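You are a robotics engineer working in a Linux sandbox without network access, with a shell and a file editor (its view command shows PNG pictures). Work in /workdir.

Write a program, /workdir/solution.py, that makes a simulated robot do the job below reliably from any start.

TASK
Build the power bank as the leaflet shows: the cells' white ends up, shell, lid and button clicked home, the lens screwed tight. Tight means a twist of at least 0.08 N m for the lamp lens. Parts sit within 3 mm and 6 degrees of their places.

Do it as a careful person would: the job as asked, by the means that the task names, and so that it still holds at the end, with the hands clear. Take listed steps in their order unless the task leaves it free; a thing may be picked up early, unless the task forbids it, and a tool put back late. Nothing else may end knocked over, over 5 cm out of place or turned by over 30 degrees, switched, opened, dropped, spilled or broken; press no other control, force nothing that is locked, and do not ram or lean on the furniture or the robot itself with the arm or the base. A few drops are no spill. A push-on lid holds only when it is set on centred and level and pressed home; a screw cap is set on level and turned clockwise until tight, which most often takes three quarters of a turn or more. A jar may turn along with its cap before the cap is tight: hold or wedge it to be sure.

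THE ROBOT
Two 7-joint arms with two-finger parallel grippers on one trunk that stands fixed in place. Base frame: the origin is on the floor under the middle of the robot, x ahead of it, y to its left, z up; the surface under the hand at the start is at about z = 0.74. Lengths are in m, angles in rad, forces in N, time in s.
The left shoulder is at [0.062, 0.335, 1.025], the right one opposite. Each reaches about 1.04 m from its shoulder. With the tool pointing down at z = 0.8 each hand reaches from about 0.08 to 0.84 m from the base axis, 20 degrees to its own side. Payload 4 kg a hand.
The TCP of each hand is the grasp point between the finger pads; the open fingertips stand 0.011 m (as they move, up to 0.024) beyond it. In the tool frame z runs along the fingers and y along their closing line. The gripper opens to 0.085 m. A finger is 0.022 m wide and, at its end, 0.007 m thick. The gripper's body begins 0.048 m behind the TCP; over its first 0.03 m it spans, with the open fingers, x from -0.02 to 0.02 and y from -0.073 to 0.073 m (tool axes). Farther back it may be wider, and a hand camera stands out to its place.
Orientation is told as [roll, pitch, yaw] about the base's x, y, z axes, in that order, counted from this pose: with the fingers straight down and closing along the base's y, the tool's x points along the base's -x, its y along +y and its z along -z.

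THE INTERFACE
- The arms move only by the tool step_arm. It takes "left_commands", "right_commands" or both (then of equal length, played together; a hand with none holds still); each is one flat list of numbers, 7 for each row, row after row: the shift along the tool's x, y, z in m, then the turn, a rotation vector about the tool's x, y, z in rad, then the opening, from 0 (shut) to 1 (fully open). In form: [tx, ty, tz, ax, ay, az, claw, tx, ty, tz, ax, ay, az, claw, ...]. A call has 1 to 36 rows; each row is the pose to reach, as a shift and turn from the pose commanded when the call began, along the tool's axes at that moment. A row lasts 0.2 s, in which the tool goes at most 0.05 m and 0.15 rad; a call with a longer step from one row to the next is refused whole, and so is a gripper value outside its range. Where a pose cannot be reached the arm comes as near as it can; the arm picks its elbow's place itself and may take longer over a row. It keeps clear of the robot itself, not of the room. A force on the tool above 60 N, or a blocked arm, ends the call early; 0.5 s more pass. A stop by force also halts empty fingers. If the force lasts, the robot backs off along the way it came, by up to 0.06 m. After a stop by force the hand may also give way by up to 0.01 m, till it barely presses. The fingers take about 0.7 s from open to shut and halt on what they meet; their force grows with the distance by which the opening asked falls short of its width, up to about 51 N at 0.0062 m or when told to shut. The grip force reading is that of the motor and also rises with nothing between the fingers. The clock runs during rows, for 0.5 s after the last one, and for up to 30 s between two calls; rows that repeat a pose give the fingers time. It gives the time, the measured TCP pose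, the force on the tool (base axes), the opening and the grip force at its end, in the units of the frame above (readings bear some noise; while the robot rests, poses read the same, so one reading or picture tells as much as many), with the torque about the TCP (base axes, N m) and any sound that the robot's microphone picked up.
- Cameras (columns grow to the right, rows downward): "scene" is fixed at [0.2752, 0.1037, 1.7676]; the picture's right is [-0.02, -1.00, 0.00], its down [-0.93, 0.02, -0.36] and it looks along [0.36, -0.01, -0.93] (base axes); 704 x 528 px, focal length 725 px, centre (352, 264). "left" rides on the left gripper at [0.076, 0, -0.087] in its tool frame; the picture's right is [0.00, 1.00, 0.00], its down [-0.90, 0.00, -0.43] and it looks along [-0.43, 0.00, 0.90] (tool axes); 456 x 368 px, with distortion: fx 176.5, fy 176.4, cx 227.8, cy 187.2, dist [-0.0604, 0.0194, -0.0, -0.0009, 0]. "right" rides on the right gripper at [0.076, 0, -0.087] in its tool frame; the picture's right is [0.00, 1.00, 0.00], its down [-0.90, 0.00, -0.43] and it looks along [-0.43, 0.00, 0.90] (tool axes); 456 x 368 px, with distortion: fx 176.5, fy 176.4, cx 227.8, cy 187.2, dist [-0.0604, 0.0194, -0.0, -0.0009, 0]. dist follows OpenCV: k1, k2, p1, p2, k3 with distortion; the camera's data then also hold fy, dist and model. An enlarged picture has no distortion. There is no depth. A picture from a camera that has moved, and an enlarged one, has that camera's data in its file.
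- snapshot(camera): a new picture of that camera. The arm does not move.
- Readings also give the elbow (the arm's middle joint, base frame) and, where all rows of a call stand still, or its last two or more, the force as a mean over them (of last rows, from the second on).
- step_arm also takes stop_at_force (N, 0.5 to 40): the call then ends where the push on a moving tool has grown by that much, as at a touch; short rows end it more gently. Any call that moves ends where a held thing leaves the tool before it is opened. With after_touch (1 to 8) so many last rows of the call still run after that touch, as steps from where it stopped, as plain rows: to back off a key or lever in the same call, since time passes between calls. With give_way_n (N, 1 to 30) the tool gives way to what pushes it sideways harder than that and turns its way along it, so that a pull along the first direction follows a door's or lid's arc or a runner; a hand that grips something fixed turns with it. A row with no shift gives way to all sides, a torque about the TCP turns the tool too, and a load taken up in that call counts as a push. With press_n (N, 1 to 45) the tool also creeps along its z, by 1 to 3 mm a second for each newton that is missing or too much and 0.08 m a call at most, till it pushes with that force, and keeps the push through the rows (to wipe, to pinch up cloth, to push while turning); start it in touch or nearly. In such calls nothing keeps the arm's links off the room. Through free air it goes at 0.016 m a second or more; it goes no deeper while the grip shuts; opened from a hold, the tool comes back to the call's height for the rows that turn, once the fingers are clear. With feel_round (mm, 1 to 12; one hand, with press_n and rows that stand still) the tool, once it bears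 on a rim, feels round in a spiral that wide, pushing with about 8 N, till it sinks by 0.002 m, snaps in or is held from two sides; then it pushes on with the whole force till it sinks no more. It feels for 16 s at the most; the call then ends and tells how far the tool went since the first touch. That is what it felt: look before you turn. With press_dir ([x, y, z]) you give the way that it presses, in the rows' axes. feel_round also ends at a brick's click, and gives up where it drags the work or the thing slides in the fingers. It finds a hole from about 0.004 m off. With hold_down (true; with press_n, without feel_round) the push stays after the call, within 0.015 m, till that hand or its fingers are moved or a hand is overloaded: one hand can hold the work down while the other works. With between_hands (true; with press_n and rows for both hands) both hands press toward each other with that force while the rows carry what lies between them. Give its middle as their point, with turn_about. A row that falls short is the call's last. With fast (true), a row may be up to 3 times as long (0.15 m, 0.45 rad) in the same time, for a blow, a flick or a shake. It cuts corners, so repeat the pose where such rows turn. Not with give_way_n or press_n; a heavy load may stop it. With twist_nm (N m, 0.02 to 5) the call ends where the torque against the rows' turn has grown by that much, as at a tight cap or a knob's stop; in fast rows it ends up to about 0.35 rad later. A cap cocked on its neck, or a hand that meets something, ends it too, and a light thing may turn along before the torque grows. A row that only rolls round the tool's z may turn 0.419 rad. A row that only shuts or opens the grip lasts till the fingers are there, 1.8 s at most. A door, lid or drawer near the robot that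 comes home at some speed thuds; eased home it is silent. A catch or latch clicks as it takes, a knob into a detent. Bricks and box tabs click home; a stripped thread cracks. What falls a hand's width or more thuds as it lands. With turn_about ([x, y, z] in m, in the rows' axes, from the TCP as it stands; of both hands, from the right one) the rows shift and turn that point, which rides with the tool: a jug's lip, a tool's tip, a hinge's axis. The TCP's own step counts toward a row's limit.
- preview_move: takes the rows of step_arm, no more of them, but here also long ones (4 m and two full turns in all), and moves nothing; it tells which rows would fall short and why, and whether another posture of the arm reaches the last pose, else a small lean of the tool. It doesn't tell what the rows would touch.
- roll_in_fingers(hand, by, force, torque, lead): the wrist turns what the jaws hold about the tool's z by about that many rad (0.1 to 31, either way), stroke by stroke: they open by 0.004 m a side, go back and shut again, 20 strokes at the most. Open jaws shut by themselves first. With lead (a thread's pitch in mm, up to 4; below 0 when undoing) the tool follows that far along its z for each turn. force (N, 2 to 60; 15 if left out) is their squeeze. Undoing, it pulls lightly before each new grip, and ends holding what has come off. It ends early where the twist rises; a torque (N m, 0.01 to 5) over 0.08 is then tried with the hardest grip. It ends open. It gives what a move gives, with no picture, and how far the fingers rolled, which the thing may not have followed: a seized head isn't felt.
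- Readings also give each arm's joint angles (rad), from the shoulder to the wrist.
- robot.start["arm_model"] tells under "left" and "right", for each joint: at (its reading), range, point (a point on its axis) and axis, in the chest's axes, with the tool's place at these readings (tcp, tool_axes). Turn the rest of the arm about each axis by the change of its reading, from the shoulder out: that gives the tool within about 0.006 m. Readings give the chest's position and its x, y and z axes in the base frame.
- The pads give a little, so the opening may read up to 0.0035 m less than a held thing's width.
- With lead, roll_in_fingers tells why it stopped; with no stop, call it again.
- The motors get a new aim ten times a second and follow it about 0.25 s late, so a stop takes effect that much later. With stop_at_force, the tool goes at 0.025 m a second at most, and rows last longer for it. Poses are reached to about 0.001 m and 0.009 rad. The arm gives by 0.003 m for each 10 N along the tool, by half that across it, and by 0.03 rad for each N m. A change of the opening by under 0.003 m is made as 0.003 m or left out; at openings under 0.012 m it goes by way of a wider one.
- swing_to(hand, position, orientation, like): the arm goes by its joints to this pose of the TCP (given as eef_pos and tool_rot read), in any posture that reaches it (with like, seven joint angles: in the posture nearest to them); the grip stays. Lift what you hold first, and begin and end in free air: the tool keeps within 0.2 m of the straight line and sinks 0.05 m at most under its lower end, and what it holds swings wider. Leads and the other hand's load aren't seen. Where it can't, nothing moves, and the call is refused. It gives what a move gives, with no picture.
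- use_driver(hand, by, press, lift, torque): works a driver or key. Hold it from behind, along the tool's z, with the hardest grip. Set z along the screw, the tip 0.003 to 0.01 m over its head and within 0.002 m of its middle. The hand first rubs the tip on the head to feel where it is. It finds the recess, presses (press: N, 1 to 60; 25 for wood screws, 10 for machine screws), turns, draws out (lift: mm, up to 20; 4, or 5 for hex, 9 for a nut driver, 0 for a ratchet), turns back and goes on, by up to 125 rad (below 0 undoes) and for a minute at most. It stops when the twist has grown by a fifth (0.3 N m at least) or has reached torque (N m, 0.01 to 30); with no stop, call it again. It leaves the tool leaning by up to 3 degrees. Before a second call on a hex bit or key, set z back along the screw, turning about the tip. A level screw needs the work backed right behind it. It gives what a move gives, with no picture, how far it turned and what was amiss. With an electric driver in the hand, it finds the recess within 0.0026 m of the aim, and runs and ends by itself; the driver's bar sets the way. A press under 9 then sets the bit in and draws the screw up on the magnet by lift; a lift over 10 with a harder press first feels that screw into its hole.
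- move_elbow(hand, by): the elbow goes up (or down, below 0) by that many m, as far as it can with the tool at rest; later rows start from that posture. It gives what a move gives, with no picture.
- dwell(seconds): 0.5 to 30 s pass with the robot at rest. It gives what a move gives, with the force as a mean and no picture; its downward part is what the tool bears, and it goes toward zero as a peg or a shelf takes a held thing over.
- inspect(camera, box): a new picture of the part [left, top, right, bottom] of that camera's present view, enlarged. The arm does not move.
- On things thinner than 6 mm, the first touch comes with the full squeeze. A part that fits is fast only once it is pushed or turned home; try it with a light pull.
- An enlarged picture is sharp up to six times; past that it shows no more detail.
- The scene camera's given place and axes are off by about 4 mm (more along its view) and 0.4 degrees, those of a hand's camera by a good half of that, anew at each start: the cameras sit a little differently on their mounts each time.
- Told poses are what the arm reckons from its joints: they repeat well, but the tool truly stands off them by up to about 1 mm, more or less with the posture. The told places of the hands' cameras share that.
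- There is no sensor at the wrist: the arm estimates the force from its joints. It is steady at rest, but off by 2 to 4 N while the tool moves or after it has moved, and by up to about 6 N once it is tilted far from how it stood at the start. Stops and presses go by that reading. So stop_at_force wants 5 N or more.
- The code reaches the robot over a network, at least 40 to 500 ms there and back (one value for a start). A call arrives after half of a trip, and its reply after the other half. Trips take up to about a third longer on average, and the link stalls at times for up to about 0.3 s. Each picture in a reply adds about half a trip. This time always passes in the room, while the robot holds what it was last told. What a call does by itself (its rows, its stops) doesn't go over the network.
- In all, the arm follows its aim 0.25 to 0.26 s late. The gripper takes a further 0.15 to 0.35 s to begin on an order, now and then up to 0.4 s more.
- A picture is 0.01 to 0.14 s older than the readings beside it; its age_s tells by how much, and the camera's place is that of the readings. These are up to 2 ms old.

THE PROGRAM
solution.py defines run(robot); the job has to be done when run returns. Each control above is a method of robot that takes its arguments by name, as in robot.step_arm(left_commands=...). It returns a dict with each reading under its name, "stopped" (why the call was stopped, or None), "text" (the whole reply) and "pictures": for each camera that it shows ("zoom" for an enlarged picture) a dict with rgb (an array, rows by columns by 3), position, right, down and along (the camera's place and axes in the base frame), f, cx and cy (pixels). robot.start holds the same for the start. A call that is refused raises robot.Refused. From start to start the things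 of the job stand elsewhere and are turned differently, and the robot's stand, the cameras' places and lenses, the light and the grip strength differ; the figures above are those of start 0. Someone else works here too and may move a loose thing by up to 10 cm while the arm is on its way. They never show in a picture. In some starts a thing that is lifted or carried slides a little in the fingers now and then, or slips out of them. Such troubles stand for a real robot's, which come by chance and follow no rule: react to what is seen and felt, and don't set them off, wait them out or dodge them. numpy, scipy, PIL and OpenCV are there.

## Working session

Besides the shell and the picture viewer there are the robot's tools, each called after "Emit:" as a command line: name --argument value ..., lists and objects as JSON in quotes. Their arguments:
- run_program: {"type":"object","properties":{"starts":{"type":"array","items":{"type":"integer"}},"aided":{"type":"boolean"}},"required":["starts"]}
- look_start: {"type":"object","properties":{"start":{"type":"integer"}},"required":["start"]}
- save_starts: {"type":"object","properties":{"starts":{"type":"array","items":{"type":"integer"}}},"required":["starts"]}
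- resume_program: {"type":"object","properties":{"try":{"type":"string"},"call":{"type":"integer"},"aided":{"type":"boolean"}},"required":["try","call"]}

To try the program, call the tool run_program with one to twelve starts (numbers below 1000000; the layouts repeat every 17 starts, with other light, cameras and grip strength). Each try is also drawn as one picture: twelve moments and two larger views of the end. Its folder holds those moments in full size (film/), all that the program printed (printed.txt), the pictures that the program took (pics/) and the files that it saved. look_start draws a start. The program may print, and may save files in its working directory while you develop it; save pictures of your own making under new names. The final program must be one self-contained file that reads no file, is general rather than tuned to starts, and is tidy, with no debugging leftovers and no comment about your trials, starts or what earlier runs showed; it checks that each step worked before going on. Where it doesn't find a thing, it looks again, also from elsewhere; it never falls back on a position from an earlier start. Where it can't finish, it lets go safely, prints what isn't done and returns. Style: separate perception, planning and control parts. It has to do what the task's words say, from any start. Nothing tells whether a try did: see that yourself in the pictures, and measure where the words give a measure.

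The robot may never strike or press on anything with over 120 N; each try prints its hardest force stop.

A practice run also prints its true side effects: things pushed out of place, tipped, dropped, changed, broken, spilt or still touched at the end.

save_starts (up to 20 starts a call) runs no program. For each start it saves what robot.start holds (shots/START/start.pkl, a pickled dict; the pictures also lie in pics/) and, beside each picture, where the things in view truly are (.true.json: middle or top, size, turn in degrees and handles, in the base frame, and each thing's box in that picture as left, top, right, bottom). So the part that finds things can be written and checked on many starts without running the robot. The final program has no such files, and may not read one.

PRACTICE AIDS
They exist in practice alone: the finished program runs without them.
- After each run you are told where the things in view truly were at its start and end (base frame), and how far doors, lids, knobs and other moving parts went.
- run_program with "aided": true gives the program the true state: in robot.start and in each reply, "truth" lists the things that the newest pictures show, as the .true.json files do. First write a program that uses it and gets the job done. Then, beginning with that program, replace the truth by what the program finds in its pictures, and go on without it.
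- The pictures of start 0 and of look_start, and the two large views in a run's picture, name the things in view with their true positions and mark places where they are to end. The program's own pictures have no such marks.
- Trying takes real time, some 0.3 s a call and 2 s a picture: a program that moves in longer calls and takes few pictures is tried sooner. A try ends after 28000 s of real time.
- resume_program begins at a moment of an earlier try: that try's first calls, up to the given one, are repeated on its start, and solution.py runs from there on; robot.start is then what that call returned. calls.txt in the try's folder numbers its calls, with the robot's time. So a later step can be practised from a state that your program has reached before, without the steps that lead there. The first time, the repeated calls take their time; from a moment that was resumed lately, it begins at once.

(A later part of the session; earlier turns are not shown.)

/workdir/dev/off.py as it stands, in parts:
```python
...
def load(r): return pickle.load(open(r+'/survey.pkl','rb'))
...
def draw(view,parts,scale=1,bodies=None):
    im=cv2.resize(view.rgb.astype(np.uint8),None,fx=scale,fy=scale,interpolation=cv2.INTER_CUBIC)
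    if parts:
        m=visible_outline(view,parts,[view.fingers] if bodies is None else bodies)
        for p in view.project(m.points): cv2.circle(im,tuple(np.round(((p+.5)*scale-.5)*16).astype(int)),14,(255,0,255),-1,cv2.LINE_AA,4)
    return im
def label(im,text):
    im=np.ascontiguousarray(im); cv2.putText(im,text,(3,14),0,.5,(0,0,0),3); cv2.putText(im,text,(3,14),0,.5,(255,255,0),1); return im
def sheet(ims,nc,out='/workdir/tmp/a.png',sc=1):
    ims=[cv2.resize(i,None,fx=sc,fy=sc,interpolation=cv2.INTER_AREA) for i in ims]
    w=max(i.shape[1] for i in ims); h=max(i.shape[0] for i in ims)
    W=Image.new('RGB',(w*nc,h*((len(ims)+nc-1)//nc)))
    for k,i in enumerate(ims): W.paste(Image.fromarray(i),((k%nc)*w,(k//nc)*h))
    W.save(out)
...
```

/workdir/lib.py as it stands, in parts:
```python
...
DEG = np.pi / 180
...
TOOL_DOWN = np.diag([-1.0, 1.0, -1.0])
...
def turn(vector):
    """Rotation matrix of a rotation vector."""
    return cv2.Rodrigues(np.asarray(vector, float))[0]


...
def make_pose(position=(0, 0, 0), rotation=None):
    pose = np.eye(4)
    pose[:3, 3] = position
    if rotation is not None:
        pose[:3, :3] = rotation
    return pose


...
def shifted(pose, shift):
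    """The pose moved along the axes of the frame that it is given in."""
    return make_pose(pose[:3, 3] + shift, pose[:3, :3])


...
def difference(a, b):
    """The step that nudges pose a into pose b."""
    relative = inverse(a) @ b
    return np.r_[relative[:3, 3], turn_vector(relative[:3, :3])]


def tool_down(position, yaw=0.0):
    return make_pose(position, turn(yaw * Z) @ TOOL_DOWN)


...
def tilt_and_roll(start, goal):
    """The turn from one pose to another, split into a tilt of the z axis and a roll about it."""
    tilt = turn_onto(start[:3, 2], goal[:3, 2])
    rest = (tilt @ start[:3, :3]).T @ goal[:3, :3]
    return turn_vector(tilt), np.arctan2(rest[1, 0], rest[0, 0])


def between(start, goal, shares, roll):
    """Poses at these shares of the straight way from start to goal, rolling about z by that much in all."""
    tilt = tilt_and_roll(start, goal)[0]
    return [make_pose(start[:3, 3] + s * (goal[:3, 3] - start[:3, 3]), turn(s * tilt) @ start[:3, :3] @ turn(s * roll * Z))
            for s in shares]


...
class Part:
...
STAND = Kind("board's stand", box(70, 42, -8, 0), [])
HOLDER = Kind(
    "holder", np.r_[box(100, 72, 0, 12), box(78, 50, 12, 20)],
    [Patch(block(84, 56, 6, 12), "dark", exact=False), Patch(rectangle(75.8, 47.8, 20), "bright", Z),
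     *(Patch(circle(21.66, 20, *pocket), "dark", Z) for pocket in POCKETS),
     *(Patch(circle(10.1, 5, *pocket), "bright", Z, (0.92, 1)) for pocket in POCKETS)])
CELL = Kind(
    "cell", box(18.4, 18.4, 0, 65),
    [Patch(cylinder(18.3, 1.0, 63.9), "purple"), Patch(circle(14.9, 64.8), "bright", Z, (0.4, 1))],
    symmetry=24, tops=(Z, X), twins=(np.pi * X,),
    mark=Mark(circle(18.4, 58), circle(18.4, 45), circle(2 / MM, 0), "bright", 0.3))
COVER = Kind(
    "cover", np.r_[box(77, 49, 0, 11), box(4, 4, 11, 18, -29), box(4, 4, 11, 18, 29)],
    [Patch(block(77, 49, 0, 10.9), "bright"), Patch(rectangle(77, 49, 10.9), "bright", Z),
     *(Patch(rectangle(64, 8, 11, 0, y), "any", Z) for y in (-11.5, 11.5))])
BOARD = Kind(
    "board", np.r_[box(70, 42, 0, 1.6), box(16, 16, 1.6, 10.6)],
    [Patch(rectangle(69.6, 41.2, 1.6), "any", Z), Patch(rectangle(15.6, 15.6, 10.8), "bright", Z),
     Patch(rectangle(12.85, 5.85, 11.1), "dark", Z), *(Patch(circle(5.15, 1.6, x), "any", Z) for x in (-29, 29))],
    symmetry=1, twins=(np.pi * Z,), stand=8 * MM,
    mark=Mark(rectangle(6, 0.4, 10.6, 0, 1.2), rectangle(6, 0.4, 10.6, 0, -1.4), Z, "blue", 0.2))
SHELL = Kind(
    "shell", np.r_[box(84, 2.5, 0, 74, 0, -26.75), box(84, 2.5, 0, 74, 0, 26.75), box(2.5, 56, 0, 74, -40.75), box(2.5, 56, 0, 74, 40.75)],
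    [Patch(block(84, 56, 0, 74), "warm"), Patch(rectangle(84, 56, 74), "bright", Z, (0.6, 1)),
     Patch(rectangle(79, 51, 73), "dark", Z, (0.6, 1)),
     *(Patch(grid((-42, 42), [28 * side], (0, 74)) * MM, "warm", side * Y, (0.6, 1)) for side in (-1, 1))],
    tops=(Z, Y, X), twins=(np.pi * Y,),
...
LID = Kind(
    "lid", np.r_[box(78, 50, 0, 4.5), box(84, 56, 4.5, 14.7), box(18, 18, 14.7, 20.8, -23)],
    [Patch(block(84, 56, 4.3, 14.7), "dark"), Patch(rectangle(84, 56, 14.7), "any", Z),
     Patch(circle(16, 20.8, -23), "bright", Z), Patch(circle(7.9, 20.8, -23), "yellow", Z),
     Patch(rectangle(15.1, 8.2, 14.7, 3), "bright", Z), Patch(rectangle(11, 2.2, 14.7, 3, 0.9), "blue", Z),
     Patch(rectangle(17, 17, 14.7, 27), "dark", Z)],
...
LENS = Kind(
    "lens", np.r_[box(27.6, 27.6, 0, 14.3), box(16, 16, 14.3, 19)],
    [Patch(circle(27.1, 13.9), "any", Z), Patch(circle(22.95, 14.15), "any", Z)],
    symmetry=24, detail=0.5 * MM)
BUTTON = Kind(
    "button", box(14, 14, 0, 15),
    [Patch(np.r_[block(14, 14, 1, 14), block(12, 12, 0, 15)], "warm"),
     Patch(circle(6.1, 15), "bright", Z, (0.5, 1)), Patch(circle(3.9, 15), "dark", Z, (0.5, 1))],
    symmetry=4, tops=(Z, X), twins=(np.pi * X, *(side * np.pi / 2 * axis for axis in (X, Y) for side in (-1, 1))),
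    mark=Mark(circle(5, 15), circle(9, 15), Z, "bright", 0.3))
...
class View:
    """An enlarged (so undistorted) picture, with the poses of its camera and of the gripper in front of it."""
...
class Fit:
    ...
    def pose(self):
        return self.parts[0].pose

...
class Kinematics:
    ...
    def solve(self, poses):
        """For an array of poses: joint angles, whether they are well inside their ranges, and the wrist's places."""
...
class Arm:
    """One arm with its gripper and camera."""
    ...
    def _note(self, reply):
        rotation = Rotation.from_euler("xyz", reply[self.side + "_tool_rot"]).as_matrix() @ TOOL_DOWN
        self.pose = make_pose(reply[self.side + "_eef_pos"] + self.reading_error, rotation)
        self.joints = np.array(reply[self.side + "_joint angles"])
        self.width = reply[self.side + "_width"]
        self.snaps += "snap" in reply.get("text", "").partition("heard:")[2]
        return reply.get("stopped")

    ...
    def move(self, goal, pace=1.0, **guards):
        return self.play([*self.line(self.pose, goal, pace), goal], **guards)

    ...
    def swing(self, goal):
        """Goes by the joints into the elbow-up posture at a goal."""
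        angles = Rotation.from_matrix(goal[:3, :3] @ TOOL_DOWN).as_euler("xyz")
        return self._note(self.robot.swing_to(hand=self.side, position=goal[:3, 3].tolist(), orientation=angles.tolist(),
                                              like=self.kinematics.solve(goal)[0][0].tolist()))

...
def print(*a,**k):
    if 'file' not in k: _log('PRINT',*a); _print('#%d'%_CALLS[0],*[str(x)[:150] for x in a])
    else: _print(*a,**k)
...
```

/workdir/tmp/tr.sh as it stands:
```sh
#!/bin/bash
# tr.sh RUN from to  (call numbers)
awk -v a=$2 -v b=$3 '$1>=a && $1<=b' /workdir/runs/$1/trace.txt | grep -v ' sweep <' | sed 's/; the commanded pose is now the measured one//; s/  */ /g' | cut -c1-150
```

View /workdir/runs/014_start6/film/11_784s.png

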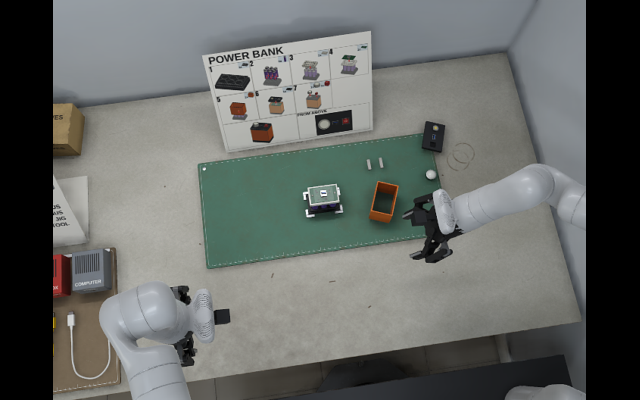

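```bash
cd /workdir && tmp/tr.sh 014_start6 255 300; echo; tmp/tr.sh 014_start11 245 275
```

```text
 256 577 built <84> cover s0.93 e102 [ 0.3 0.4 0.9 -0.1 -0. -0.1] err[1.3 0.1 0.9] tilt 0
 258 580 held <85> board s0.90 [0.8 0.1 0.2] [-0.2 0.2 0.2] err[1.1 1. 0.9] tilt 0
 260 585 feel l left [0.6 0.5 2.8] F [-0.9 -0.3 3.5] w16.1 q [ 0.5 1. 0.2 1. -0.1 1.2 -1.9]
 263 589 built <86> board s0.94 e63 [-0.4 -0.1 1.4 -0. 0.1 -0.2] err[0.2 0.4 1.7] tilt 0
 263 589 INSTALLED board
 263 589 LEG shell [635. -44.7 774.7] t90 right w74 0>0 [609.1 -69.7 774. ] c5.2 1.5s
 267 604 identify <87> shell [635.1 -44.5 773.9] t90 s1.00 err[ 0.1 -0.5 -0.1] tilt 90
 270 611 feel r left [-0.3 -0. 0.3] F [ 0.5 -1.2 1.7] w85.2 q [ 0.5 1. 0.1 1. -0.1 1.1 0. ]
 272 616 took w73.6
 275 619 held <90> shell s0.99 [ 0. -0. 1.1] [ 0.1 0.1 -0.1] err[ 0.2 -0.6 -0.4] tilt 90
 277 626 feel r left [ 0.5 -0.5 1.3] F [-0.1 0.2 3.5] w73.6 q [ 0.4 0.9 -0. 1.2 0.1 1. 0.7]
 280 631 LEG shell [609.1 -69.7 774. ] t90 right w2 45>45 [609.1 -69.7 783. ] c2.7 1.6s
 282 639 identify <91> shell [609.4 -70. 773.6] t90 s1.00 err[ 0.4 -1. -0.4] tilt 90
 285 645 feel r left [ 0.4 0.2 -0.3] F [-2. 1.1 1.2] w15.1 q [1. 1. 0.2 1.6 1.1 0.6 0.9]
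 287 649 took w2.4
 288 654 reply step_arm stopped in row 23 (right hand): the arm was blocked (upper arm on something outside) []
 289 661 PRINT shell: the right arm did not get to its goal
 293 674 PRINT shell: the left arm did not get to its goal
 298 680 identify <94> none ['lens', 'cell'] [784.3 388.2 766. ]

 246 517 feel r left [0.2 0.2 2.2] F [0.8 2.2 3.9] w16.0 q [ 0.4 1.1 0.2 0.9 -0.4 1.4 -0.6]
 249 522 LEG board [608.4 -71.7 751.3] t0 left w16 0>0 seat c0.0 0.2s
 252 533 identify <82> board [606.8 -71.5 751.5] t0 s0.90 err[-0.2 -1.5 0.5] tilt 0
 255 538 feel l left [ 0.7 -0. -0.1] F [-0.3 -0.2 1.1] w27.9 q [ 0.6 1.2 -0.1 0.8 0.1 1.2 -0.3]
 257 542 took w16.0
 259 546 built <84> cover s0.91 e103 [ 0.1 0.5 1.2 0. -0.1 0.1] err[-0.3 -2. 1.2] tilt 0
 261 548 held <85> board s0.85 [ 0.4 -0. -1.9] [-0. 0.7 -0.1] err[ 0.1 -2.5 2. ] tilt 1
 263 553 feel l left [ 0.9 -0.2 3.6] F [-1.4 0.4 6.3] w16.0 q [ 0.3 1. -0.3 1. 0.3 1.2 1. ]
 266 557 built <86> cover s0.90 e103 [-0.1 -0.1 1.5 -0.1 -0.1 -0.1] err[-0.4 -1.9 1.5] tilt 0
 268 559 held <87> board s0.85 [ 0.1 -0. -0.1] [-0.1 0. 0. ] err[-0.1 -2.3 1.3] tilt 0
 270 564 feel l left [ 0.5 -0.1 3.2] F [-2.3 1.8 7.2] w16.0 q [ 0.3 1. -0.3 1. 0.3 1.2 1. ]
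 273 568 built <88> board s0.91 e62 [ 0.1 0.1 1.4 0. -0.1 -0.4] err[-0.3 -2. 1.7] tilt 0
 273 568 INSTALLED board
 273 568 LEG shell [730.2 32.1 776. ] t90 right w74 30>30 [608.4 -71.7 774. ] c6.0 1.2s
```

```bash
cd /workdir && cat dev/mech.py | head -60; cat build.py; python3 - <<'E'
import pickle,numpy as np
s=pickle.load(open('shots/0/start.pkl','rb'))
print(s['arm_model']['right']['range']); print(s['arm_model']['right'].keys()); print(s.keys())
import glob
print(sorted(glob.glob('shots/*')))
E
```

```text
import pickle,time
np.set_printoptions(suppress=True,precision=1,linewidth=170)
class Wrap:
    def __init__(s,robot):
        s.r=robot; s.start=dict(robot.start); s.Refused=robot.Refused
        if 'arm_model' not in s.start or 'left' not in s.start.get('pictures',{}):
            z=pickle.load(open('/workdir/shots/13/start.pkl','rb'))
            s.start['arm_model']=z['arm_model']; s.start['pictures']=z['pictures']
            for k in('chest position','chest axes'): s.start.setdefault(k,z[k])
    def __getattr__(s,n): return getattr(s.r,n)
PICS=[]
def snap(a,P,half,label):
    v=a.look(np.array(P)+box_corners([-half]*3,[half]*3)*[1,1,.5])
    PICS.append(dict(pic=dict(rgb=v.rgb.astype(np.uint8),f=v.focal,cx=v.centre[0]+.5,cy=v.centre[1]+.5),camera=v.camera,pose=v.tool,w=v.opening,hand=a.side,label=label)); pickle.dump(PICS,open('pics.pkl','wb'))
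    print('pic',len(PICS)-1,label)
def rep(a,n,st=None):
    extra=[l for l in a.reply['text'].split('\n') if ':' not in l or l.split(':')[0].split('_')[0] not in('left','right','time','chest position','chest axes','truth') and not l.startswith(('left j','right j'))]
    print('%-10s'%n,a.side[0],a.pose[:3,3]*1e3,'w%.1f'%(a.width*1e3),'F',a.force,'t',a.reply['time'],st or '',' | '.join(extra)[:300])
def travel(a,T,h=0.93):
    up=shifted(a.pose,max(0,h-a.pose[2,3])*Z); over=shifted(T,max(0,h-T[2,3])*Z)
    q=a.kinematics.solve(T)[0][0]; roll=tilt_and_roll(up,over)[1]; want=(q[6]-a.joints[6])*a.kinematics.signs[6]
    roll=want+wrap(roll-want)
    st=a.play([*a.line(a.pose,up),*a.line(up,over,roll=roll),*a.line(over,T),T])
    d=difference(a.pose,T)
    if st or np.abs(d).max()>0.02: print('travel',st,d*1e3,a.joints*100,q*100)
def pick(a,xy,tipz,yaw,w,off=0,opening=None,squeeze=0.007):
    T=tool_down([*xy,tipz+fingertip(w)],yaw*DEG)@make_pose([off,0,0])
    a.opening=min(opening or w+0.022,0.085)
    travel(a,shifted(T,0.04*Z)); st=a.move(T,stop_at_force=10); 
    if st: rep(a,'down',st)
    a.set_opening(w-squeeze); rep(a,'grip'); a.move(shifted(T,.03*Z),.5)
def seat(a,xy,tipz,yaw,w,off=0,above=0.02,below=0.003,F=10):
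    T=tool_down([*xy,tipz+fingertip(w)],yaw*DEG)@make_pose([off,0,0])
    travel(a,shifted(T,above*Z)); a.move(shifted(T,above*Z)); rep(a,'hover')
    st=a.move(shifted(T,-below*Z),pace=0.05,stop_at_force=F); rep(a,'seat %.1f'%((a.pose[2,3]-T[2,3])*1e3),st)
    return T
def leave(a,w,by=0.008):
    a.set_opening(w+by); a.move(shifted(a.pose,.04*Z),.5)
def truth(a,*names):
    r=a.robot.snapshot(camera='scene')
    for t in r['truth']:
        if any(n in t['name'] for n in names): print('   ',t['name'],t['centre'],t['yaw'],t['tilt'],t['foot_top_z'])
import sys,glob
parts=[open(f).read().strip('\n') for f in sorted(glob.glob('/workdir/src/*.py'))]
parts+=[open(f).read().strip('\n') for f in sys.argv[1:]]
text='\n\n\n'.join(parts)+'\n'
compile(text,'solution.py','exec')
open('/workdir/solution.py','w').write(text)
open('/workdir/lib.py','w').write(text)
print(len(text.splitlines()),'lines')
[[-3.05433, 3.05433], [-2.19911, 2.19911], [-3.05433, 3.05433], [0.03491, 2.53073], [-3.05433, 3.05433], [-2.04204, 2.04204], [-3.05433, 3.05433]]
dict_keys(['at', 'range', 'point', 'axis', 'slides', 'tcp', 'tool_axes'])
dict_keys(['stopped', 'text', 'time', 'left_eef_pos', 'left_tool_rot', 'left_force', 'left_wrist_torque', 'left_width', 'left_gripper_force', 'left_joint angles', 'left_elbow', 'right_eef_pos', 'right_tool_rot', 'right_force', 'right_wrist_torque', 'right_width', 'right_gripper_force', 'right_joint angles', 'right_elbow', 'chest position', 'chest axes', 'pictures', 'arm_model'])
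['shots/0', 'shots/1', 'shots/10', 'shots/11', 'shots/12', 'shots/13', 'shots/14', 'shots/15', 'shots/16', 'shots/2', 'shots/3', 'shots/4', 'shots/5', 'shots/6', 'shots/7', 'shots/8', 'shots/9']
```

```bash
cd /workdir && cat > dev/e1.py <<'E'
np.set_printoptions(suppress=True,precision=2,linewidth=170)
def run(robot):
    a=Arm(robot,'right')
    def rep(n,r=None):
        r=r or robot.dwell(seconds=0.5)
        a._note(r)
        print(n,'q',a.joints,'want',a.kinematics.solve(a.pose)[0][0],'el',np.array(r['right_elbow']),'t',r['time'])
    P=np.array([0.62,0.0,0.95])
    a.swing(tool_down(P,0)); rep('swing')
    def tilted(ax,ang): return make_pose(P,turn(ang*DEG*ax)@TOOL_DOWN)
    T0=tilted(X,0)
    for name,T in (('X+45',tilted(X,45)),('X-45',tilted(X,-45)),('Y-40',tilted(Y,-40))):
        prev=a.pose
        pv=robot.preview_move(right_commands=[*difference(a.pose,T),1.0])
        if name=='X+45': print(pv['text'][:600], [k for k in pv])
        for s in (0.33,0.66,1.0):
            G=between(T0,T,[s],tilt_and_roll(T0,T)[1])[0]
            a.move(G); rep(name+' %.1f'%s)
        b=a.pose.copy()
        r=robot.move_elbow(hand='right',by=0.3); rep('elbow up',r); print('   moved',difference(b,a.pose)*1e3, r['text'].split('\n')[0][:200], r.get('stopped'))
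        a.move(shifted(a.pose,0.03*Z)); rep('up')
        a.move(shifted(a.pose,-0.03*Z),pace=0.1); rep('slow down')
        a.move(T0); rep('back')
        r=robot.move_elbow(hand='right',by=0.3); rep('elbow up',r)
E
python3 build.py dev/e1.py; python3 - <<'E'
import json,glob
for s in range(17):
    t=json.load(open(glob.glob(f'/workdir/shots/{s}/pics/*scene.true.json')[0]))
    t=t if isinstance(t,list) else t.get('things',t)
    print(s,[(x['name'],x['centre'],x['yaw']) for x in t if 'holder' in x['name']])
E
```

```text
1606 lines
0 [('cell holder', [0.645, 0.13, 0.756], -90.0)]
1 [('cell holder', [0.645, 0.08, 0.756], -90.0)]
2 [('cell holder', [0.595, -0.07, 0.756], -90.0)]
3 [('cell holder', [0.595, 0.13, 0.756], -90.0)]
4 [('cell holder', [0.645, -0.02, 0.756], -90.0)]
5 [('cell holder', [0.595, 0.13, 0.756], -90.0)]
6 [('cell holder', [0.645, 0.08, 0.756], -90.0)]
7 [('cell holder', [0.645, -0.02, 0.756], -90.0)]
8 [('cell holder', [0.645, 0.08, 0.756], -90.0)]
9 [('cell holder', [0.595, 0.08, 0.756], -90.0)]
10 [('cell holder', [0.595, 0.03, 0.756], -90.0)]
11 [('cell holder', [0.645, 0.08, 0.756], -90.0)]
12 [('cell holder', [0.645, 0.08, 0.756], -90.0)]
13 [('cell holder', [0.595, 0.08, 0.756], -90.0)]
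14 [('cell holder', [0.645, 0.13, 0.756], -90.0)]
15 [('cell holder', [0.595, 0.03, 0.756], -90.0)]
16 [('cell holder', [0.595, 0.03, 0.756], -90.0)]
```

Emit:
run_program --starts '[2]' --aided true

```text
start 2: the program ran to its end; ended at 68 s after 47 calls; force stops 0; side effects: none; picture: runs/015_start2/film.png
truly, at the start (base frame, m): lithium cell middle [0.428, 0.212, 0.749], turned -91.0 degrees; lithium cell middle [0.51, -0.149, 0.778], turned 161.0 degrees; lithium cell middle [0.484, 0.054, 0.778], turned 152.0 degrees; lithium cell middle [0.75, 0.042, 0.778], turned 120.0 degrees; lithium cell middle [0.621, 0.121, 0.778], turned -26.0 degrees; lithium cell middle [0.632, 0.228, 0.778], turned -99.0 degrees; contact cover middle [0.707, -0.049, 0.755], turned -39.0 degrees; charging board middle [0.685, -0.23, 0.759], turned -90.0 degrees; power bank shell middle [0.611, -0.283, 0.774], turned 96.0 degrees; power bank lid middle [0.629, -0.403, 0.756], turned -37.0 degrees; power button middle [0.48, -0.301, 0.753], turned 157.0 degrees; lamp lens middle [0.531, -0.078, 0.755], turned 40.0 degrees; cell holder middle [0.595, -0.07, 0.756], turned -90.0 degrees; green work mat middle [0.61, -0.07, 0.747], turned -90.0 degrees
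truly, at the end (base frame, m): lithium cell middle [0.428, 0.212, 0.749], turned -91.0 degrees; lithium cell middle [0.51, -0.149, 0.778], turned 161.0 degrees; lithium cell middle [0.484, 0.054, 0.778], turned 152.0 degrees; lithium cell middle [0.75, 0.042, 0.778], turned 120.0 degrees; lithium cell middle [0.621, 0.121, 0.778], turned -26.0 degrees; lithium cell middle [0.632, 0.228, 0.778], turned -99.0 degrees; contact cover middle [0.707, -0.049, 0.755], turned -39.0 degrees; charging board middle [0.685, -0.23, 0.759], turned -90.0 degrees; power bank shell middle [0.611, -0.283, 0.774], turned 96.0 degrees; power bank lid middle [0.629, -0.403, 0.756], turned -37.0 degrees; power button middle [0.48, -0.301, 0.753], turned 157.0 degrees; lamp lens middle [0.531, -0.078, 0.755], turned 40.0 degrees; cell holder middle [0.595, -0.07, 0.756], turned -90.0 degrees; green work mat middle [0.61, -0.07, 0.747], turned -90.0 degrees; power bank leaflet middle [0.877, -0.14, 0.873], turned -90.0 degrees
el [ 0.4  -0.42  1.26] t 21.0
back q [ 0.39  0.97 -0.48  0.69  0.39  1.54  2.45] want [ 0.54  0.94 -0.    0.67 -0.    1.53  2.6 ] el [ 0.38 -0.21  1.27] t 24.7
elbow up q [ 0.42  0.95 -0.36  0.7   0.29  1.52  2.49] want [ 0.54  0.94 -0.    0.67 -0.    1.53  2.6 ] el [ 0.37 -0.2   1.27] t 26.0
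X-45 0.3 q [ 0.6   1.15 -0.23  0.27  0.43  1.89  2.53] want [ 0.64  1.19 -0.    0.16  0.23  1.94  2.57] el [ 0.38 -0.12  1.2 ] t 29.0
X-45 0.7 q [ 0.64  1.25 -0.21  0.05  0.47  2.02  2.59] want [ 0.65  1.27 -0.    0.    0.27  2.05  2.6 ] el [ 0.38 -0.1   1.16] t 31.4
X-45 1.0 q [ 0.64  1.25 -0.21  0.05  0.47  2.02  2.59] want [ 0.65  1.27 -0.    0.    0.27  2.05  2.6 ] el [ 0.38 -0.1   1.16] t 33.5
elbow up q [ 0.64  1.25 -0.21  0.05  0.47  2.02  2.59] want [ 0.65  1.27 -0.    0.    0.27  2.05  2.6 ] el [ 0.38 -0.1   1.16] t 34.6
   moved [0. 0. 0. 0. 0. 0.] time: 34.6 None
up q [ 0.65  1.24 -0.02  0.02  0.3   2.05  2.61] want [ 0.65  1.25 -0.    0.    0.28  2.06  2.6 ] el [ 0.38 -0.09  1.16] t 39.7
slow down q [ 0.64  1.16 -0.04  0.3   0.29  1.85  2.54] want [ 0.65  1.19 -0.    0.22  0.26  1.9   2.56] el [ 0.37 -0.1   1.2 ] t 43.5
back q [ 0.48  0.93 -0.17  0.71  0.14  1.51  2.55] want [ 0.54  0.94 -0.    0.68  0.    1.52  2.6 ] el [ 0.36 -0.18  1.28] t 46.4
elbow up q [ 0.48  0.93 -0.17  0.71  0.14  1.51  2.55] want [ 0.54  0.94 -0.    0.68  0.    1.52  2.6 ] el [ 0.36 -0.18  1.28] t 47.5
Y-40 0.3 q [ 0.53  0.76 -0.13  1.07  0.24  1.14  2.45] want [ 0.59  0.76 -0.    1.05  0.14  1.14  2.5 ] el [ 0.31 -0.19  1.33] t 50.6
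Y-40 0.7 q [ 0.65  0.64 -0.01  1.38  0.41  0.79  2.24] want [ 0.67  0.65 -0.    1.36  0.4   0.8   2.24] el [ 0.26 -0.18  1.36] t 53.4
Y-40 1.0 q [0.9  0.6  0.25 1.61 0.69 0.5  1.87] want [ 0.74  0.6  -0.    1.59  0.9   0.59  1.72] el [ 0.21 -0.15  1.37] t 56.2
elbow up q [0.9  0.6  0.25 1.61 0.69 0.5  1.87] want [ 0.74  0.6  -0.    1.59  0.9   0.59  1.72] el [ 0.21 -0.15  1.37] t 57.3
   moved [-0.06 -0.   -0.08  0.    0.    0.  ] time: 57.3 None
up q [0.87 0.56 0.2  1.57 0.66 0.57 1.94] want [ 0.75  0.57 -0.    1.55  0.82  0.64  1.82] el [ 0.21 -0.16  1.38] t 59.9
slow down q [0.91 0.6  0.26 1.61 0.67 0.49 1.89] want [ 0.75  0.61 -0.    1.59  0.9   0.59  1.72] el [ 0.21 -0.14  1.37] t 63.7
back q [ 0.46  0.94 -0.24  0.7   0.2   1.52  2.52] want [ 0.54  0.94 -0.    0.67  0.    1.53  2.6 ] el [ 0.37 -0.19  1.27] t 67.1
elbow up q [ 0.46  0.94 -0.24  0.7   0.2   1.52  2.52] want [ 0.54  0.94 -0.    0.67  0.    1.53  2.6 ] el [ 0.37 -0.19  1.27] t 68.2
```

```bash
cd /workdir && head -c 2600 runs/015_start2/printed.txt
```

```text
swing q [ 0.52  0.93 -0.03  0.7   0.02  1.52  2.6 ] want [ 0.53  0.94 -0.    0.66 -0.    1.54  2.6 ] el [ 0.35 -0.17  1.28] t 4.9
every row is in reach ['stopped', 'text', 'every row is in reach', 'truth', 'pictures']
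X+45 0.3 q [ 0.36  0.82 -0.15  0.96 -0.12  1.26  2.72] want [ 0.43  0.83 -0.    0.94 -0.24  1.28  2.78] el [ 0.35 -0.23  1.31] t 8.1
X+45 0.7 q [ 0.15  0.79 -0.31  1.16 -0.3   1.04  2.92] want [ 0.31  0.77 -0.    1.15 -0.55  1.11  3.06] el [ 0.35 -0.29  1.32] t 10.9
X+45 1.0 q [-0.13  0.89 -0.66  1.28 -0.33  0.89  3.05] want [ 0.21  0.79 -0.    1.28 -0.89  1.09 -2.9 ] el [ 0.38 -0.38  1.29] t 13.7
elbow up q [-0.13  0.89 -0.66  1.28 -0.33  0.89  3.05] want [ 0.21  0.79 -0.    1.28 -0.89  1.09 -2.9 ] el [ 0.38 -0.38  1.29] t 14.7
   moved [-0.1  -0.07 -0.07  0.    0.    0.  ] time: 14.7 None
up q [-0.17  0.89 -0.78  1.24 -0.2   0.93  2.94] want [ 0.21  0.76 -0.    1.24 -0.86  1.13 -2.97] el [ 0.38 -0.39  1.3 ] t 17.3
slow down q [-0.23  0.98 -0.94  1.27 -0.01  0.85  2.84] want [ 0.21  0.79 -0.    1.28 -0.89  1.09 -2.9 ] el [ 0.4  -0.42  1.26] t 21.0
back q [ 0.39  0.97 -0.48  0.69  0.39  1.54  2.45] want [ 0.54  0.94 -0.    0.67 -0.    1.53  2.6 ] el [ 0.38 -0.21  1.27] t 24.7
elbow up q [ 0.42  0.95 -0.36  0.7   0.29  1.52  2.49] want [ 0.54  0.94 -0.    0.67 -0.    1.53  2.6 ] el [ 0.37 -0.2   1.27] t 26.0
X-45 0.3 q [ 0.6   1.15 -0.23  0.27  0.43  1.89  2.53] want [ 0.64  1.19 -0.    0.16  0.23  1.94  2.57] el [ 0.38 -0.12  1.2 ] t 29.0
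X-45 0.7 q [ 0.64  1.25 -0.21  0.05  0.47  2.02  2.59] want [ 0.65  1.27 -0.    0.    0.27  2.05  2.6 ] el [ 0.38 -0.1   1.16] t 31.4
X-45 1.0 q [ 0.64  1.25 -0.21  0.05  0.47  2.02  2.59] want [ 0.65  1.27 -0.    0.    0.27  2.05  2.6 ] el [ 0.38 -0.1   1.16] t 33.5
elbow up q [ 0.64  1.25 -0.21  0.05  0.47  2.02  2.59] want [ 0.65  1.27 -0.    0.    0.27  2.05  2.6 ] el [ 0.38 -0.1   1.16] t 34.6
   moved [0. 0. 0. 0. 0. 0.] time: 34.6 None
up q [ 0.65  1.24 -0.02  0.02  0.3   2.05  2.61] want [ 0.65  1.25 -0.    0.    0.28  2.06  2.6 ] el [ 0.38 -0.09  1.16] t 39.7
slow down q [ 0.64  1.16 -0.04  0.3   0.29  1.85  2.54] want [ 0.65  1.19 -0.    0.22  0.26  1.9   2.56] el [ 0.37 -0.1   1.2 ] t 43.5
back q [ 0.48  0.93 -0.17  0.71  0.14  1.51  2.55] want [ 0.54  0.94 -0.    0.68  0.    1.52  2.6 ] el [ 0.36 -0.18  1.28] t 46.4
elbow up q [ 0.48  0.93 -0.17  0.71  0.14  1.51  2.55] want [ 0.54  0.94 -0.    0.68  0.    1.52  2.6 ] el [ 0.36 -0.18  1.28] t 47.5
Y-40 0.3 q [ 0.53  0.76 -0.13  1.07  0.24  1.14  2.45] want [ 0.59  0.76 -0.    1.05  0.14  1.14  2.5 ] el [ 0.31 -0.19  1.33] t 50.6
Y-40 0.7 q [ 0.
```

```bash
cd /workdir && cat runs/013_start13/trace.txt runs/014_*/trace.txt | grep " built <" | awk '{k=$5; s=substr($6,2); a[k]=a[k]" "s} END{for(k in a) print k, a[k]}' | python3 -c "
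import sys
for l in sys.stdin:
    w=l.split(); v=sorted(map(float,w[1:])); print(w[0],len(v),v[:8],v[len(v)//2])"; grep -B4 -A3 "left the tool" runs/014_start3/trace.txt runs/014_start6/trace.txt | cut -d: -f2- | grep -v "sweep <" | sed 's/runs.014_start//; s/  */ /g' | cut -c1-190
```

```text
board 7 [0.86, 0.91, 0.91, 0.91, 0.91, 0.91, 0.94] 0.91
cell 42 [0.88, 0.88, 0.88, 0.89, 0.89, 0.89, 0.9, 0.9] 0.94
lid 10 [0.84, 0.86, 0.86, 0.86, 0.93, 0.94, 0.94, 0.96] 0.94
lens 3 [0.85, 0.87, 0.92] 0.87
shell 6 [0.88, 0.92, 0.93, 0.95, 0.98, 0.99] 0.95
holder 50 [0.72, 0.79, 0.8, 0.81, 0.82, 0.83, 0.84, 0.86] 0.97
button 3 [0.99, 0.99, 1.0] 0.99
cover 34 [0.5, 0.53, 0.79, 0.8, 0.8, 0.83, 0.83, 0.84] 0.91
3/trace.txt- 185 367 identify <65> board [607. 278.1 754. ] t0 s0.92 err[ 1. -0.9 3. ] tilt 0
3/trace.txt- 188 372 feel l left [ 0.2 -0.1 -0. ] F [ 1. -1.2 -0.5] w27.8 q [ 0.4 0.9 0.6 1.5 -0.6 0.9 0.3]
3/trace.txt- 190 376 took w15.9
 191 378 reply step_arm stopped in row 9 (left hand): the held thing left the tool; the commanded pose is now the measured one ['heard: thud']
 191 378 PRINT board: stopped in row 9 (left hand): the held thing left the tool; the commanded pose is now the measured one
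3/trace.txt- 197 390 identify <68> none ['lens', 'board', 'cell'] [744.1 59.9 766. ]
3/trace.txt- 198 390 identify <69> board [600.3 224.3 750.2] t0 s0.93 err[-1.7 -0.7 -0.8] tilt 0
--
6/trace.txt- 183 414 identify <62> cell [561.2 350.7 778.4] t0 s0.97 err[ 1.2 -0.3 0.4] tilt 0
6/trace.txt- 186 420 feel l left [-0. 0.7 0.3] F [ 1.2 -0.1 -0.5] w30.4 q [-0.1 0.7 -0.1 1.6 0.1 0.8 -0. ]
6/trace.txt- 188 424 took w18.0
 189 427 reply step_arm stopped in row 9 (left hand): the held thing left the tool; the commanded pose is now the measured one []
 189 427 PRINT cell: stopped in row 9 (left hand): the held thing left the tool; the commanded pose is now the measured one
6/trace.txt- 194 437 identify <65> cell [575. 254.3 778.8] t0 s0.96 err[ 1. -0.7 0.8] tilt 0
6/trace.txt- 194 437 LEG cell [575. 254.3 778.8] t0 left w18 0>0 seat c0.0 0.3s
```

```bash
cd /workdir && grep " built <" runs/013_start13/trace.txt runs/014_*/trace.txt | grep "cover s0.[5-7]\|cover s0.8[0-3]" | cut -c1-170; sed -n 1,60p dev/off.py
```

```text
runs/013_start13/trace.txt: 195   372   built <68> cover s0.50 e92 [-0.8  0.8  0.7  0.1  0.1  0.5] err[0.2 0.2 0.7] tilt 0
runs/014_start0/trace.txt: 208   411   built <74> cover s0.80 e51 [-0.3  0.3  0.5  0.   0.   0.3] err[-0.   1.4  0.5] tilt 0
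runs/014_start2/trace.txt: 343   686   built <113> cover s0.80 e51 [ 0.1  0.1  0.5  0.  -0.   0.1] err[-1.  -0.5  0.5] tilt 0
runs/014_start3/trace.txt: 272   543   built <90> cover s0.79 e51 [-0.  -0.   0.3  0.  -0.   0.2] err[-1.8 -0.6  0.3] tilt 0
runs/014_start4/trace.txt: 320   588   built <99> cover s0.83 e102 [ 0.3 -0.7  0.8 -0.  -0.1 -0.2] err[ 0.  -1.   0.8] tilt 0
runs/014_start4/trace.txt: 334   609   built <103> cover s0.83 e102 [-0.1 -0.   0.8  0.  -0.1  0. ] err[ 0.  -0.8  0.8] tilt 0
runs/014_start4/trace.txt: 406   744   built <122> cover s0.53 e93 [ 0.  -0.   0.8  0.  -0.  -0.1] err[ 0.6 -1.   0.8] tilt 0
# offline helpers
import sys,pickle,glob,time; sys.path.insert(0,'/workdir')
from lib import *
import lib
from PIL import Image
np.set_printoptions(suppress=True,precision=2,linewidth=170,legacy='1.25')
RUNS=sorted(glob.glob('/workdir/runs/01[12]_*'),key=lambda r:int(r.split('start')[1]))
def load(r): return pickle.load(open(r+'/survey.pkl','rb'))
def mk(p,mount=CAMERA_MOUNT,gains=(1,1,1)): return View(p['pic'],p['pose']@mount,p['pose'],p['w'],gains)
def draw(view,parts,scale=1,bodies=None):
    im=cv2.resize(view.rgb.astype(np.uint8),None,fx=scale,fy=scale,interpolation=cv2.INTER_CUBIC)
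    if parts:
        m=visible_outline(view,parts,[view.fingers] if bodies is None else bodies)
        for p in view.project(m.points): cv2.circle(im,tuple(np.round(((p+.5)*scale-.5)*16).astype(int)),14,(255,0,255),-1,cv2.LINE_AA,4)
    return im
def label(im,text):
    im=np.ascontiguousarray(im); cv2.putText(im,text,(3,14),0,.5,(0,0,0),3); cv2.putText(im,text,(3,14),0,.5,(255,255,0),1); return im
def sheet(ims,nc,out='/workdir/tmp/a.png',sc=1):
    ims=[cv2.resize(i,None,fx=sc,fy=sc,interpolation=cv2.INTER_AREA) for i in ims]
    w=max(i.shape[1] for i in ims); h=max(i.shape[0] for i in ims)
    W=Image.new('RGB',(w*nc,h*((len(ims)+nc-1)//nc)))
    for k,i in enumerate(ims): W.paste(Image.fromarray(i),((k%nc)*w,(k//nc)*h))
    W.save(out)
U6=np.r_[[MM]*3,[DEG]*3]
```

```bash
cd /workdir && cat >> dev/off.py <<'E'
KINDS={k.name:k for k in (HOLDER,CELL,COVER,BOARD,SHELL,LID,LENS,BUTTON,STAND)}
_RC={}
def rec(run):
    if run not in _RC: _RC[run]={r['n']:r for r in pickle.load(open(glob.glob('/workdir/runs/'+run+'/rec.pkl')[0],'rb')) if 'n' in r}
    return _RC[run]
def rview(r):
    v=View(dict(rgb=cv2.imdecode(r['jpg'],1),f=r['f'],cx=r['c'][0]+.5,cy=r['c'][1]+.5),r['camera'],r['tool'],0.05,np.ones(3)); v.fingers=r['fingers']
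    bodies=[v.fingers]+list(r['bodies'][1:])
    return v,[Part(KINDS[k],p) for k,p in r['parts']],bodies
def show(items,nc=3,sc=1,out='/workdir/tmp/a.png'):
    ims=[]
    for run,n in items:
        r=rec(run)[n]; v,p,b=rview(r); ims.append(label(draw(v,[q for q in p if q.kind.patches],1,b),'%s %d %s'%(run,n,r['tag'])))
    sheet(ims,nc,out,sc)
E
cat > dev/show.py <<'E'
import sys; sys.path.insert(0,'/workdir/dev')
from off import *
# show.py [ncols scale] RUN:n,n RUN:n
a=sys.argv[1:]; nc,sc=3,1
if ':' not in a[0]: nc,sc,a=int(a[0]),float(a[1]),a[2:]
show([(x.split(':')[0],int(n)) for x in a for n in x.split(':')[1].split(',')],nc,sc)
E
python3 build.py && python3 dev/show.py 013_start13:68 014_start0:74 014_start4:122
```

```text
1580 lines
```

View /workdir/tmp/a.png

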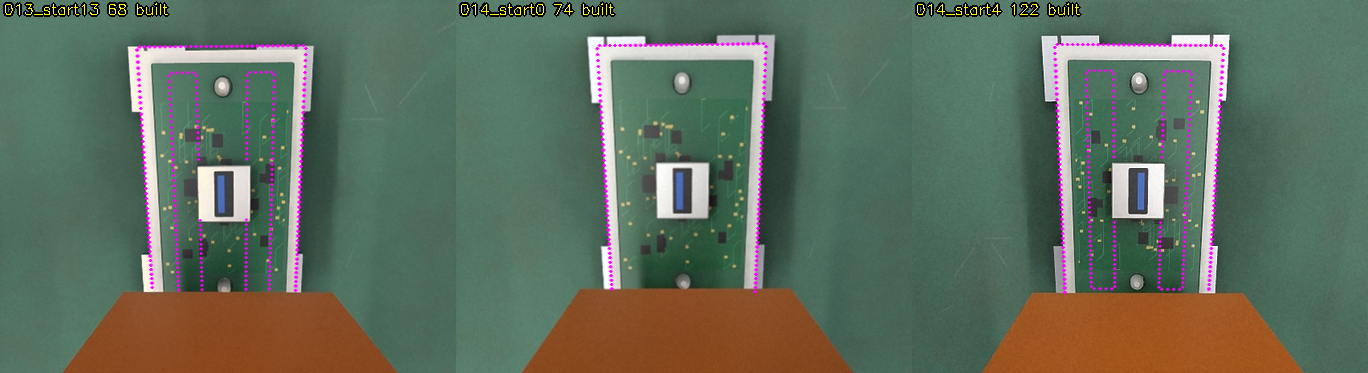

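```bash
cd /workdir && grep -h "reply step_arm" runs/014_start[0234]/trace.txt runs/013*/trace.txt | sed 's/.*reply step_arm//; s/row [0-9]*//; s/[0-9.]* N/# N/g' | sort | uniq -c | sort -rn | head; grep -h -A1 "reply roll\|held <[0-9]*> lens" runs/01[34]_*/trace.txt | cut -c1-200; cat dev/t_plan.py
```

```text
      8   ['heard: snap']
      6  stopped in  (right hand): the force on the tool changed by as much as was asked; the commanded pose now lies on the row's line, as far along as the tool got []
      2  stopped in  (left hand): the held thing left the tool; the commanded pose is now the measured one []
      1  stopped in  (right hand): the held thing left the tool; the commanded pose is now the measured one []
      1  stopped in  (right hand): the held thing left the tool; the commanded pose is now the measured one ['heard: snap']
      1  stopped in  (left hand): the held thing left the tool; the commanded pose is now the measured one ['heard: thud']
      1  stopped in  (left hand): the force on the tool changed by as much as was asked; the commanded pose now lies on the row's line, as far along as the tool got []
 242   462   held <79> lens s0.76 [-1.  -0.1  0.8] [ 0.4 -1.6  0. ] err[-0.5 -1.1 -0.8] tilt 1
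 244   467   feel r left [0.2 0.1 0.6] F [ 0.1 -0.4  3. ] w27.9 q [ 0.5  0.8  0.2  1.7 -0.2  0.7  0.3]
--
 259   496   held <83> lens s0.75 [-0.7 -0.   0.6] [-0.3 -0.5  0. ] err[ 0.4  0.5 -0.3] tilt 0
 261   500   feel l left [-0.1  0.4  1.6] F [0.2 4.5 5.1] w27.9 q [ 0.3  0.8 -0.1  1.2  0.1  1.1  0. ]
 262   567     reply roll_in_fingers the twist at the wrist rose to the torque asked for []
 262   567     rolled 12.584 7 [0.5958, 0.103, 0.8702] [0.3279, -0.4185, 1.08]
--
 341   690   held <107> lens s0.67 [ 2.8 -0.  -4. ] [  0.  -14.8  -0. ] err[-2.6  0.  -1.2] tilt 14
 343   697   feel r left [ 0.4 -0.1  0.8] F [-2.8 -1.1  9.4] w27.8 q [ 0.4  1.   0.4  1.3 -0.5  1.2 -0.4]
--
 358   728   held <111> lens s0.81 [-0.1 -0.   1.1] [-0.1 -0.8  0. ] err[-1.2 -0.6 -0.5] tilt 0
 360   732   feel l left [0.4 0.4 1.1] F [ 0.9 -0.8  2.7] w28.1 q [ 0.4  0.7  0.2  1.3 -0.2  1.1  0.1]
 361   792     reply roll_in_fingers the twist at the wrist rose to the torque asked for []
 361   792     rolled 12.2 6 [0.5932, 0.1533, 0.8721] [0.3295, -0.419, 1.0796]
--
 454   835   held <133> lens s0.83 [-1.3  0.   0.5] [-0.2 -1.4  0. ] err[-0.6 -0.3  0.1] tilt 0
 456   839   feel r left [-0.4 -0.1  1.8] F [-1.4  0.3  2.2] w28.1 q [ 0.5  1.   0.   0.7 -0.   1.4  0. ]
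 457   908     reply roll_in_fingers the twist at the wrist rose to the torque asked for []
 457   908     rolled 12.409 7 [0.3329, 0.3994, 1.081] [0.646, 0.0022, 0.8759]
from t_find import *
import os
def perceived(r):
    f='/workdir/tmp/parts%s.pkl'%r[-2:]; D,o,b=cached(r)
    if not os.path.exists(f):
        out={}
        for p in D['pics']:
            if 'thing' not in p or p['label'] not in NAMES: continue
            t=p['thing']; k=NAMES[t['name']]; v=mk(p,*o[p['hand']]); c=np.array(t['centre']); ray=c-v.eye
            ft=identify(v,b,[k],lambda h: v.eye+ray*(h-v.eye[2])/ray[2],.006,[v.fingers])
            if ft is None: continue
            q=ft.parts[0]; tell_apart(v,q,[]); key=(t['name'],*np.round(c,2)); sc=ft.evidence+100*q.told_apart
            if key not in out or out[key][0]<sc: out[key]=(sc,q.pose)
        pickle.dump(out,open(f,'wb'))
    b.loose=[Part(NAMES[k[0]],v[1]) for k,v in pickle.load(open(f,'rb')).items()]
    h=[p for p in b.loose if p.kind is HOLDER][0]; b.loose.remove(h); h.pose=make_pose([*h.pose[:2,3],MAT_TOP],turn(-90*DEG*Z)); b.built=[h]
    st=D['start']; chest=make_pose(st['chest position'],np.transpose(st['chest axes']))
    return b,Planner(b,{s:Kinematics(st['arm_model'][s],chest) for s in Planner.SIDES})
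def tilt(T): return round(angle_between(T[:3,2],-Z)/DEG)
def simulate(b,P):
    log=[]
    for seat in STEPS:
        goal=seat.on([p for p in b.built if p.kind is seat.base][0].pose)
        for n in range(6):
            parts=[p for p in b.loose if p.kind is seat.kind]
            legs=[l for l in(P.direct_leg(p,seat,goal) for p in parts) if l]
            if not legs or min(l.cost for l in legs)>3.5: legs+=[l for l in(P.staging_leg(p,seat,goal) for p in parts) if l]
            if not legs: log.append('!!NO PLAN %s %s'%(seat.kind.name,[p.middle for p in parts])); b.built.append(Part(seat.kind,goal)); b.loose=[p for p in b.loose if p not in parts[:1]]; break
            l=min(legs,key=lambda l:l.cost)
            if l.to_seat: log.append('%s:%s%.1f'%(seat.kind.name[:3],l.side[0],l.cost)); b.loose.remove(l.part); b.built.append(Part(seat.kind,goal)); break
            log.append('[%s %s w%.0f %d>%d %s]'%(seat.kind.name[:3],l.side[0],l.grip.width*1e3,tilt(l.tool),tilt(l.goal@l.grip.tool),apply(l.goal,seat.kind.middle)[:2])); l.part.pose=l.goal
    return log
if __name__=='__main__':
  for r in RUNS:
    if len(sys.argv)>1 and r[-2:] not in sys.argv[1:]: continue
    b,P=perceived(r); t0=time.process_time(); n=len(b.loose)
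    print(r[-2:],n,*simulate(b,P),'%.0fs'%(time.process_time()-t0))
```

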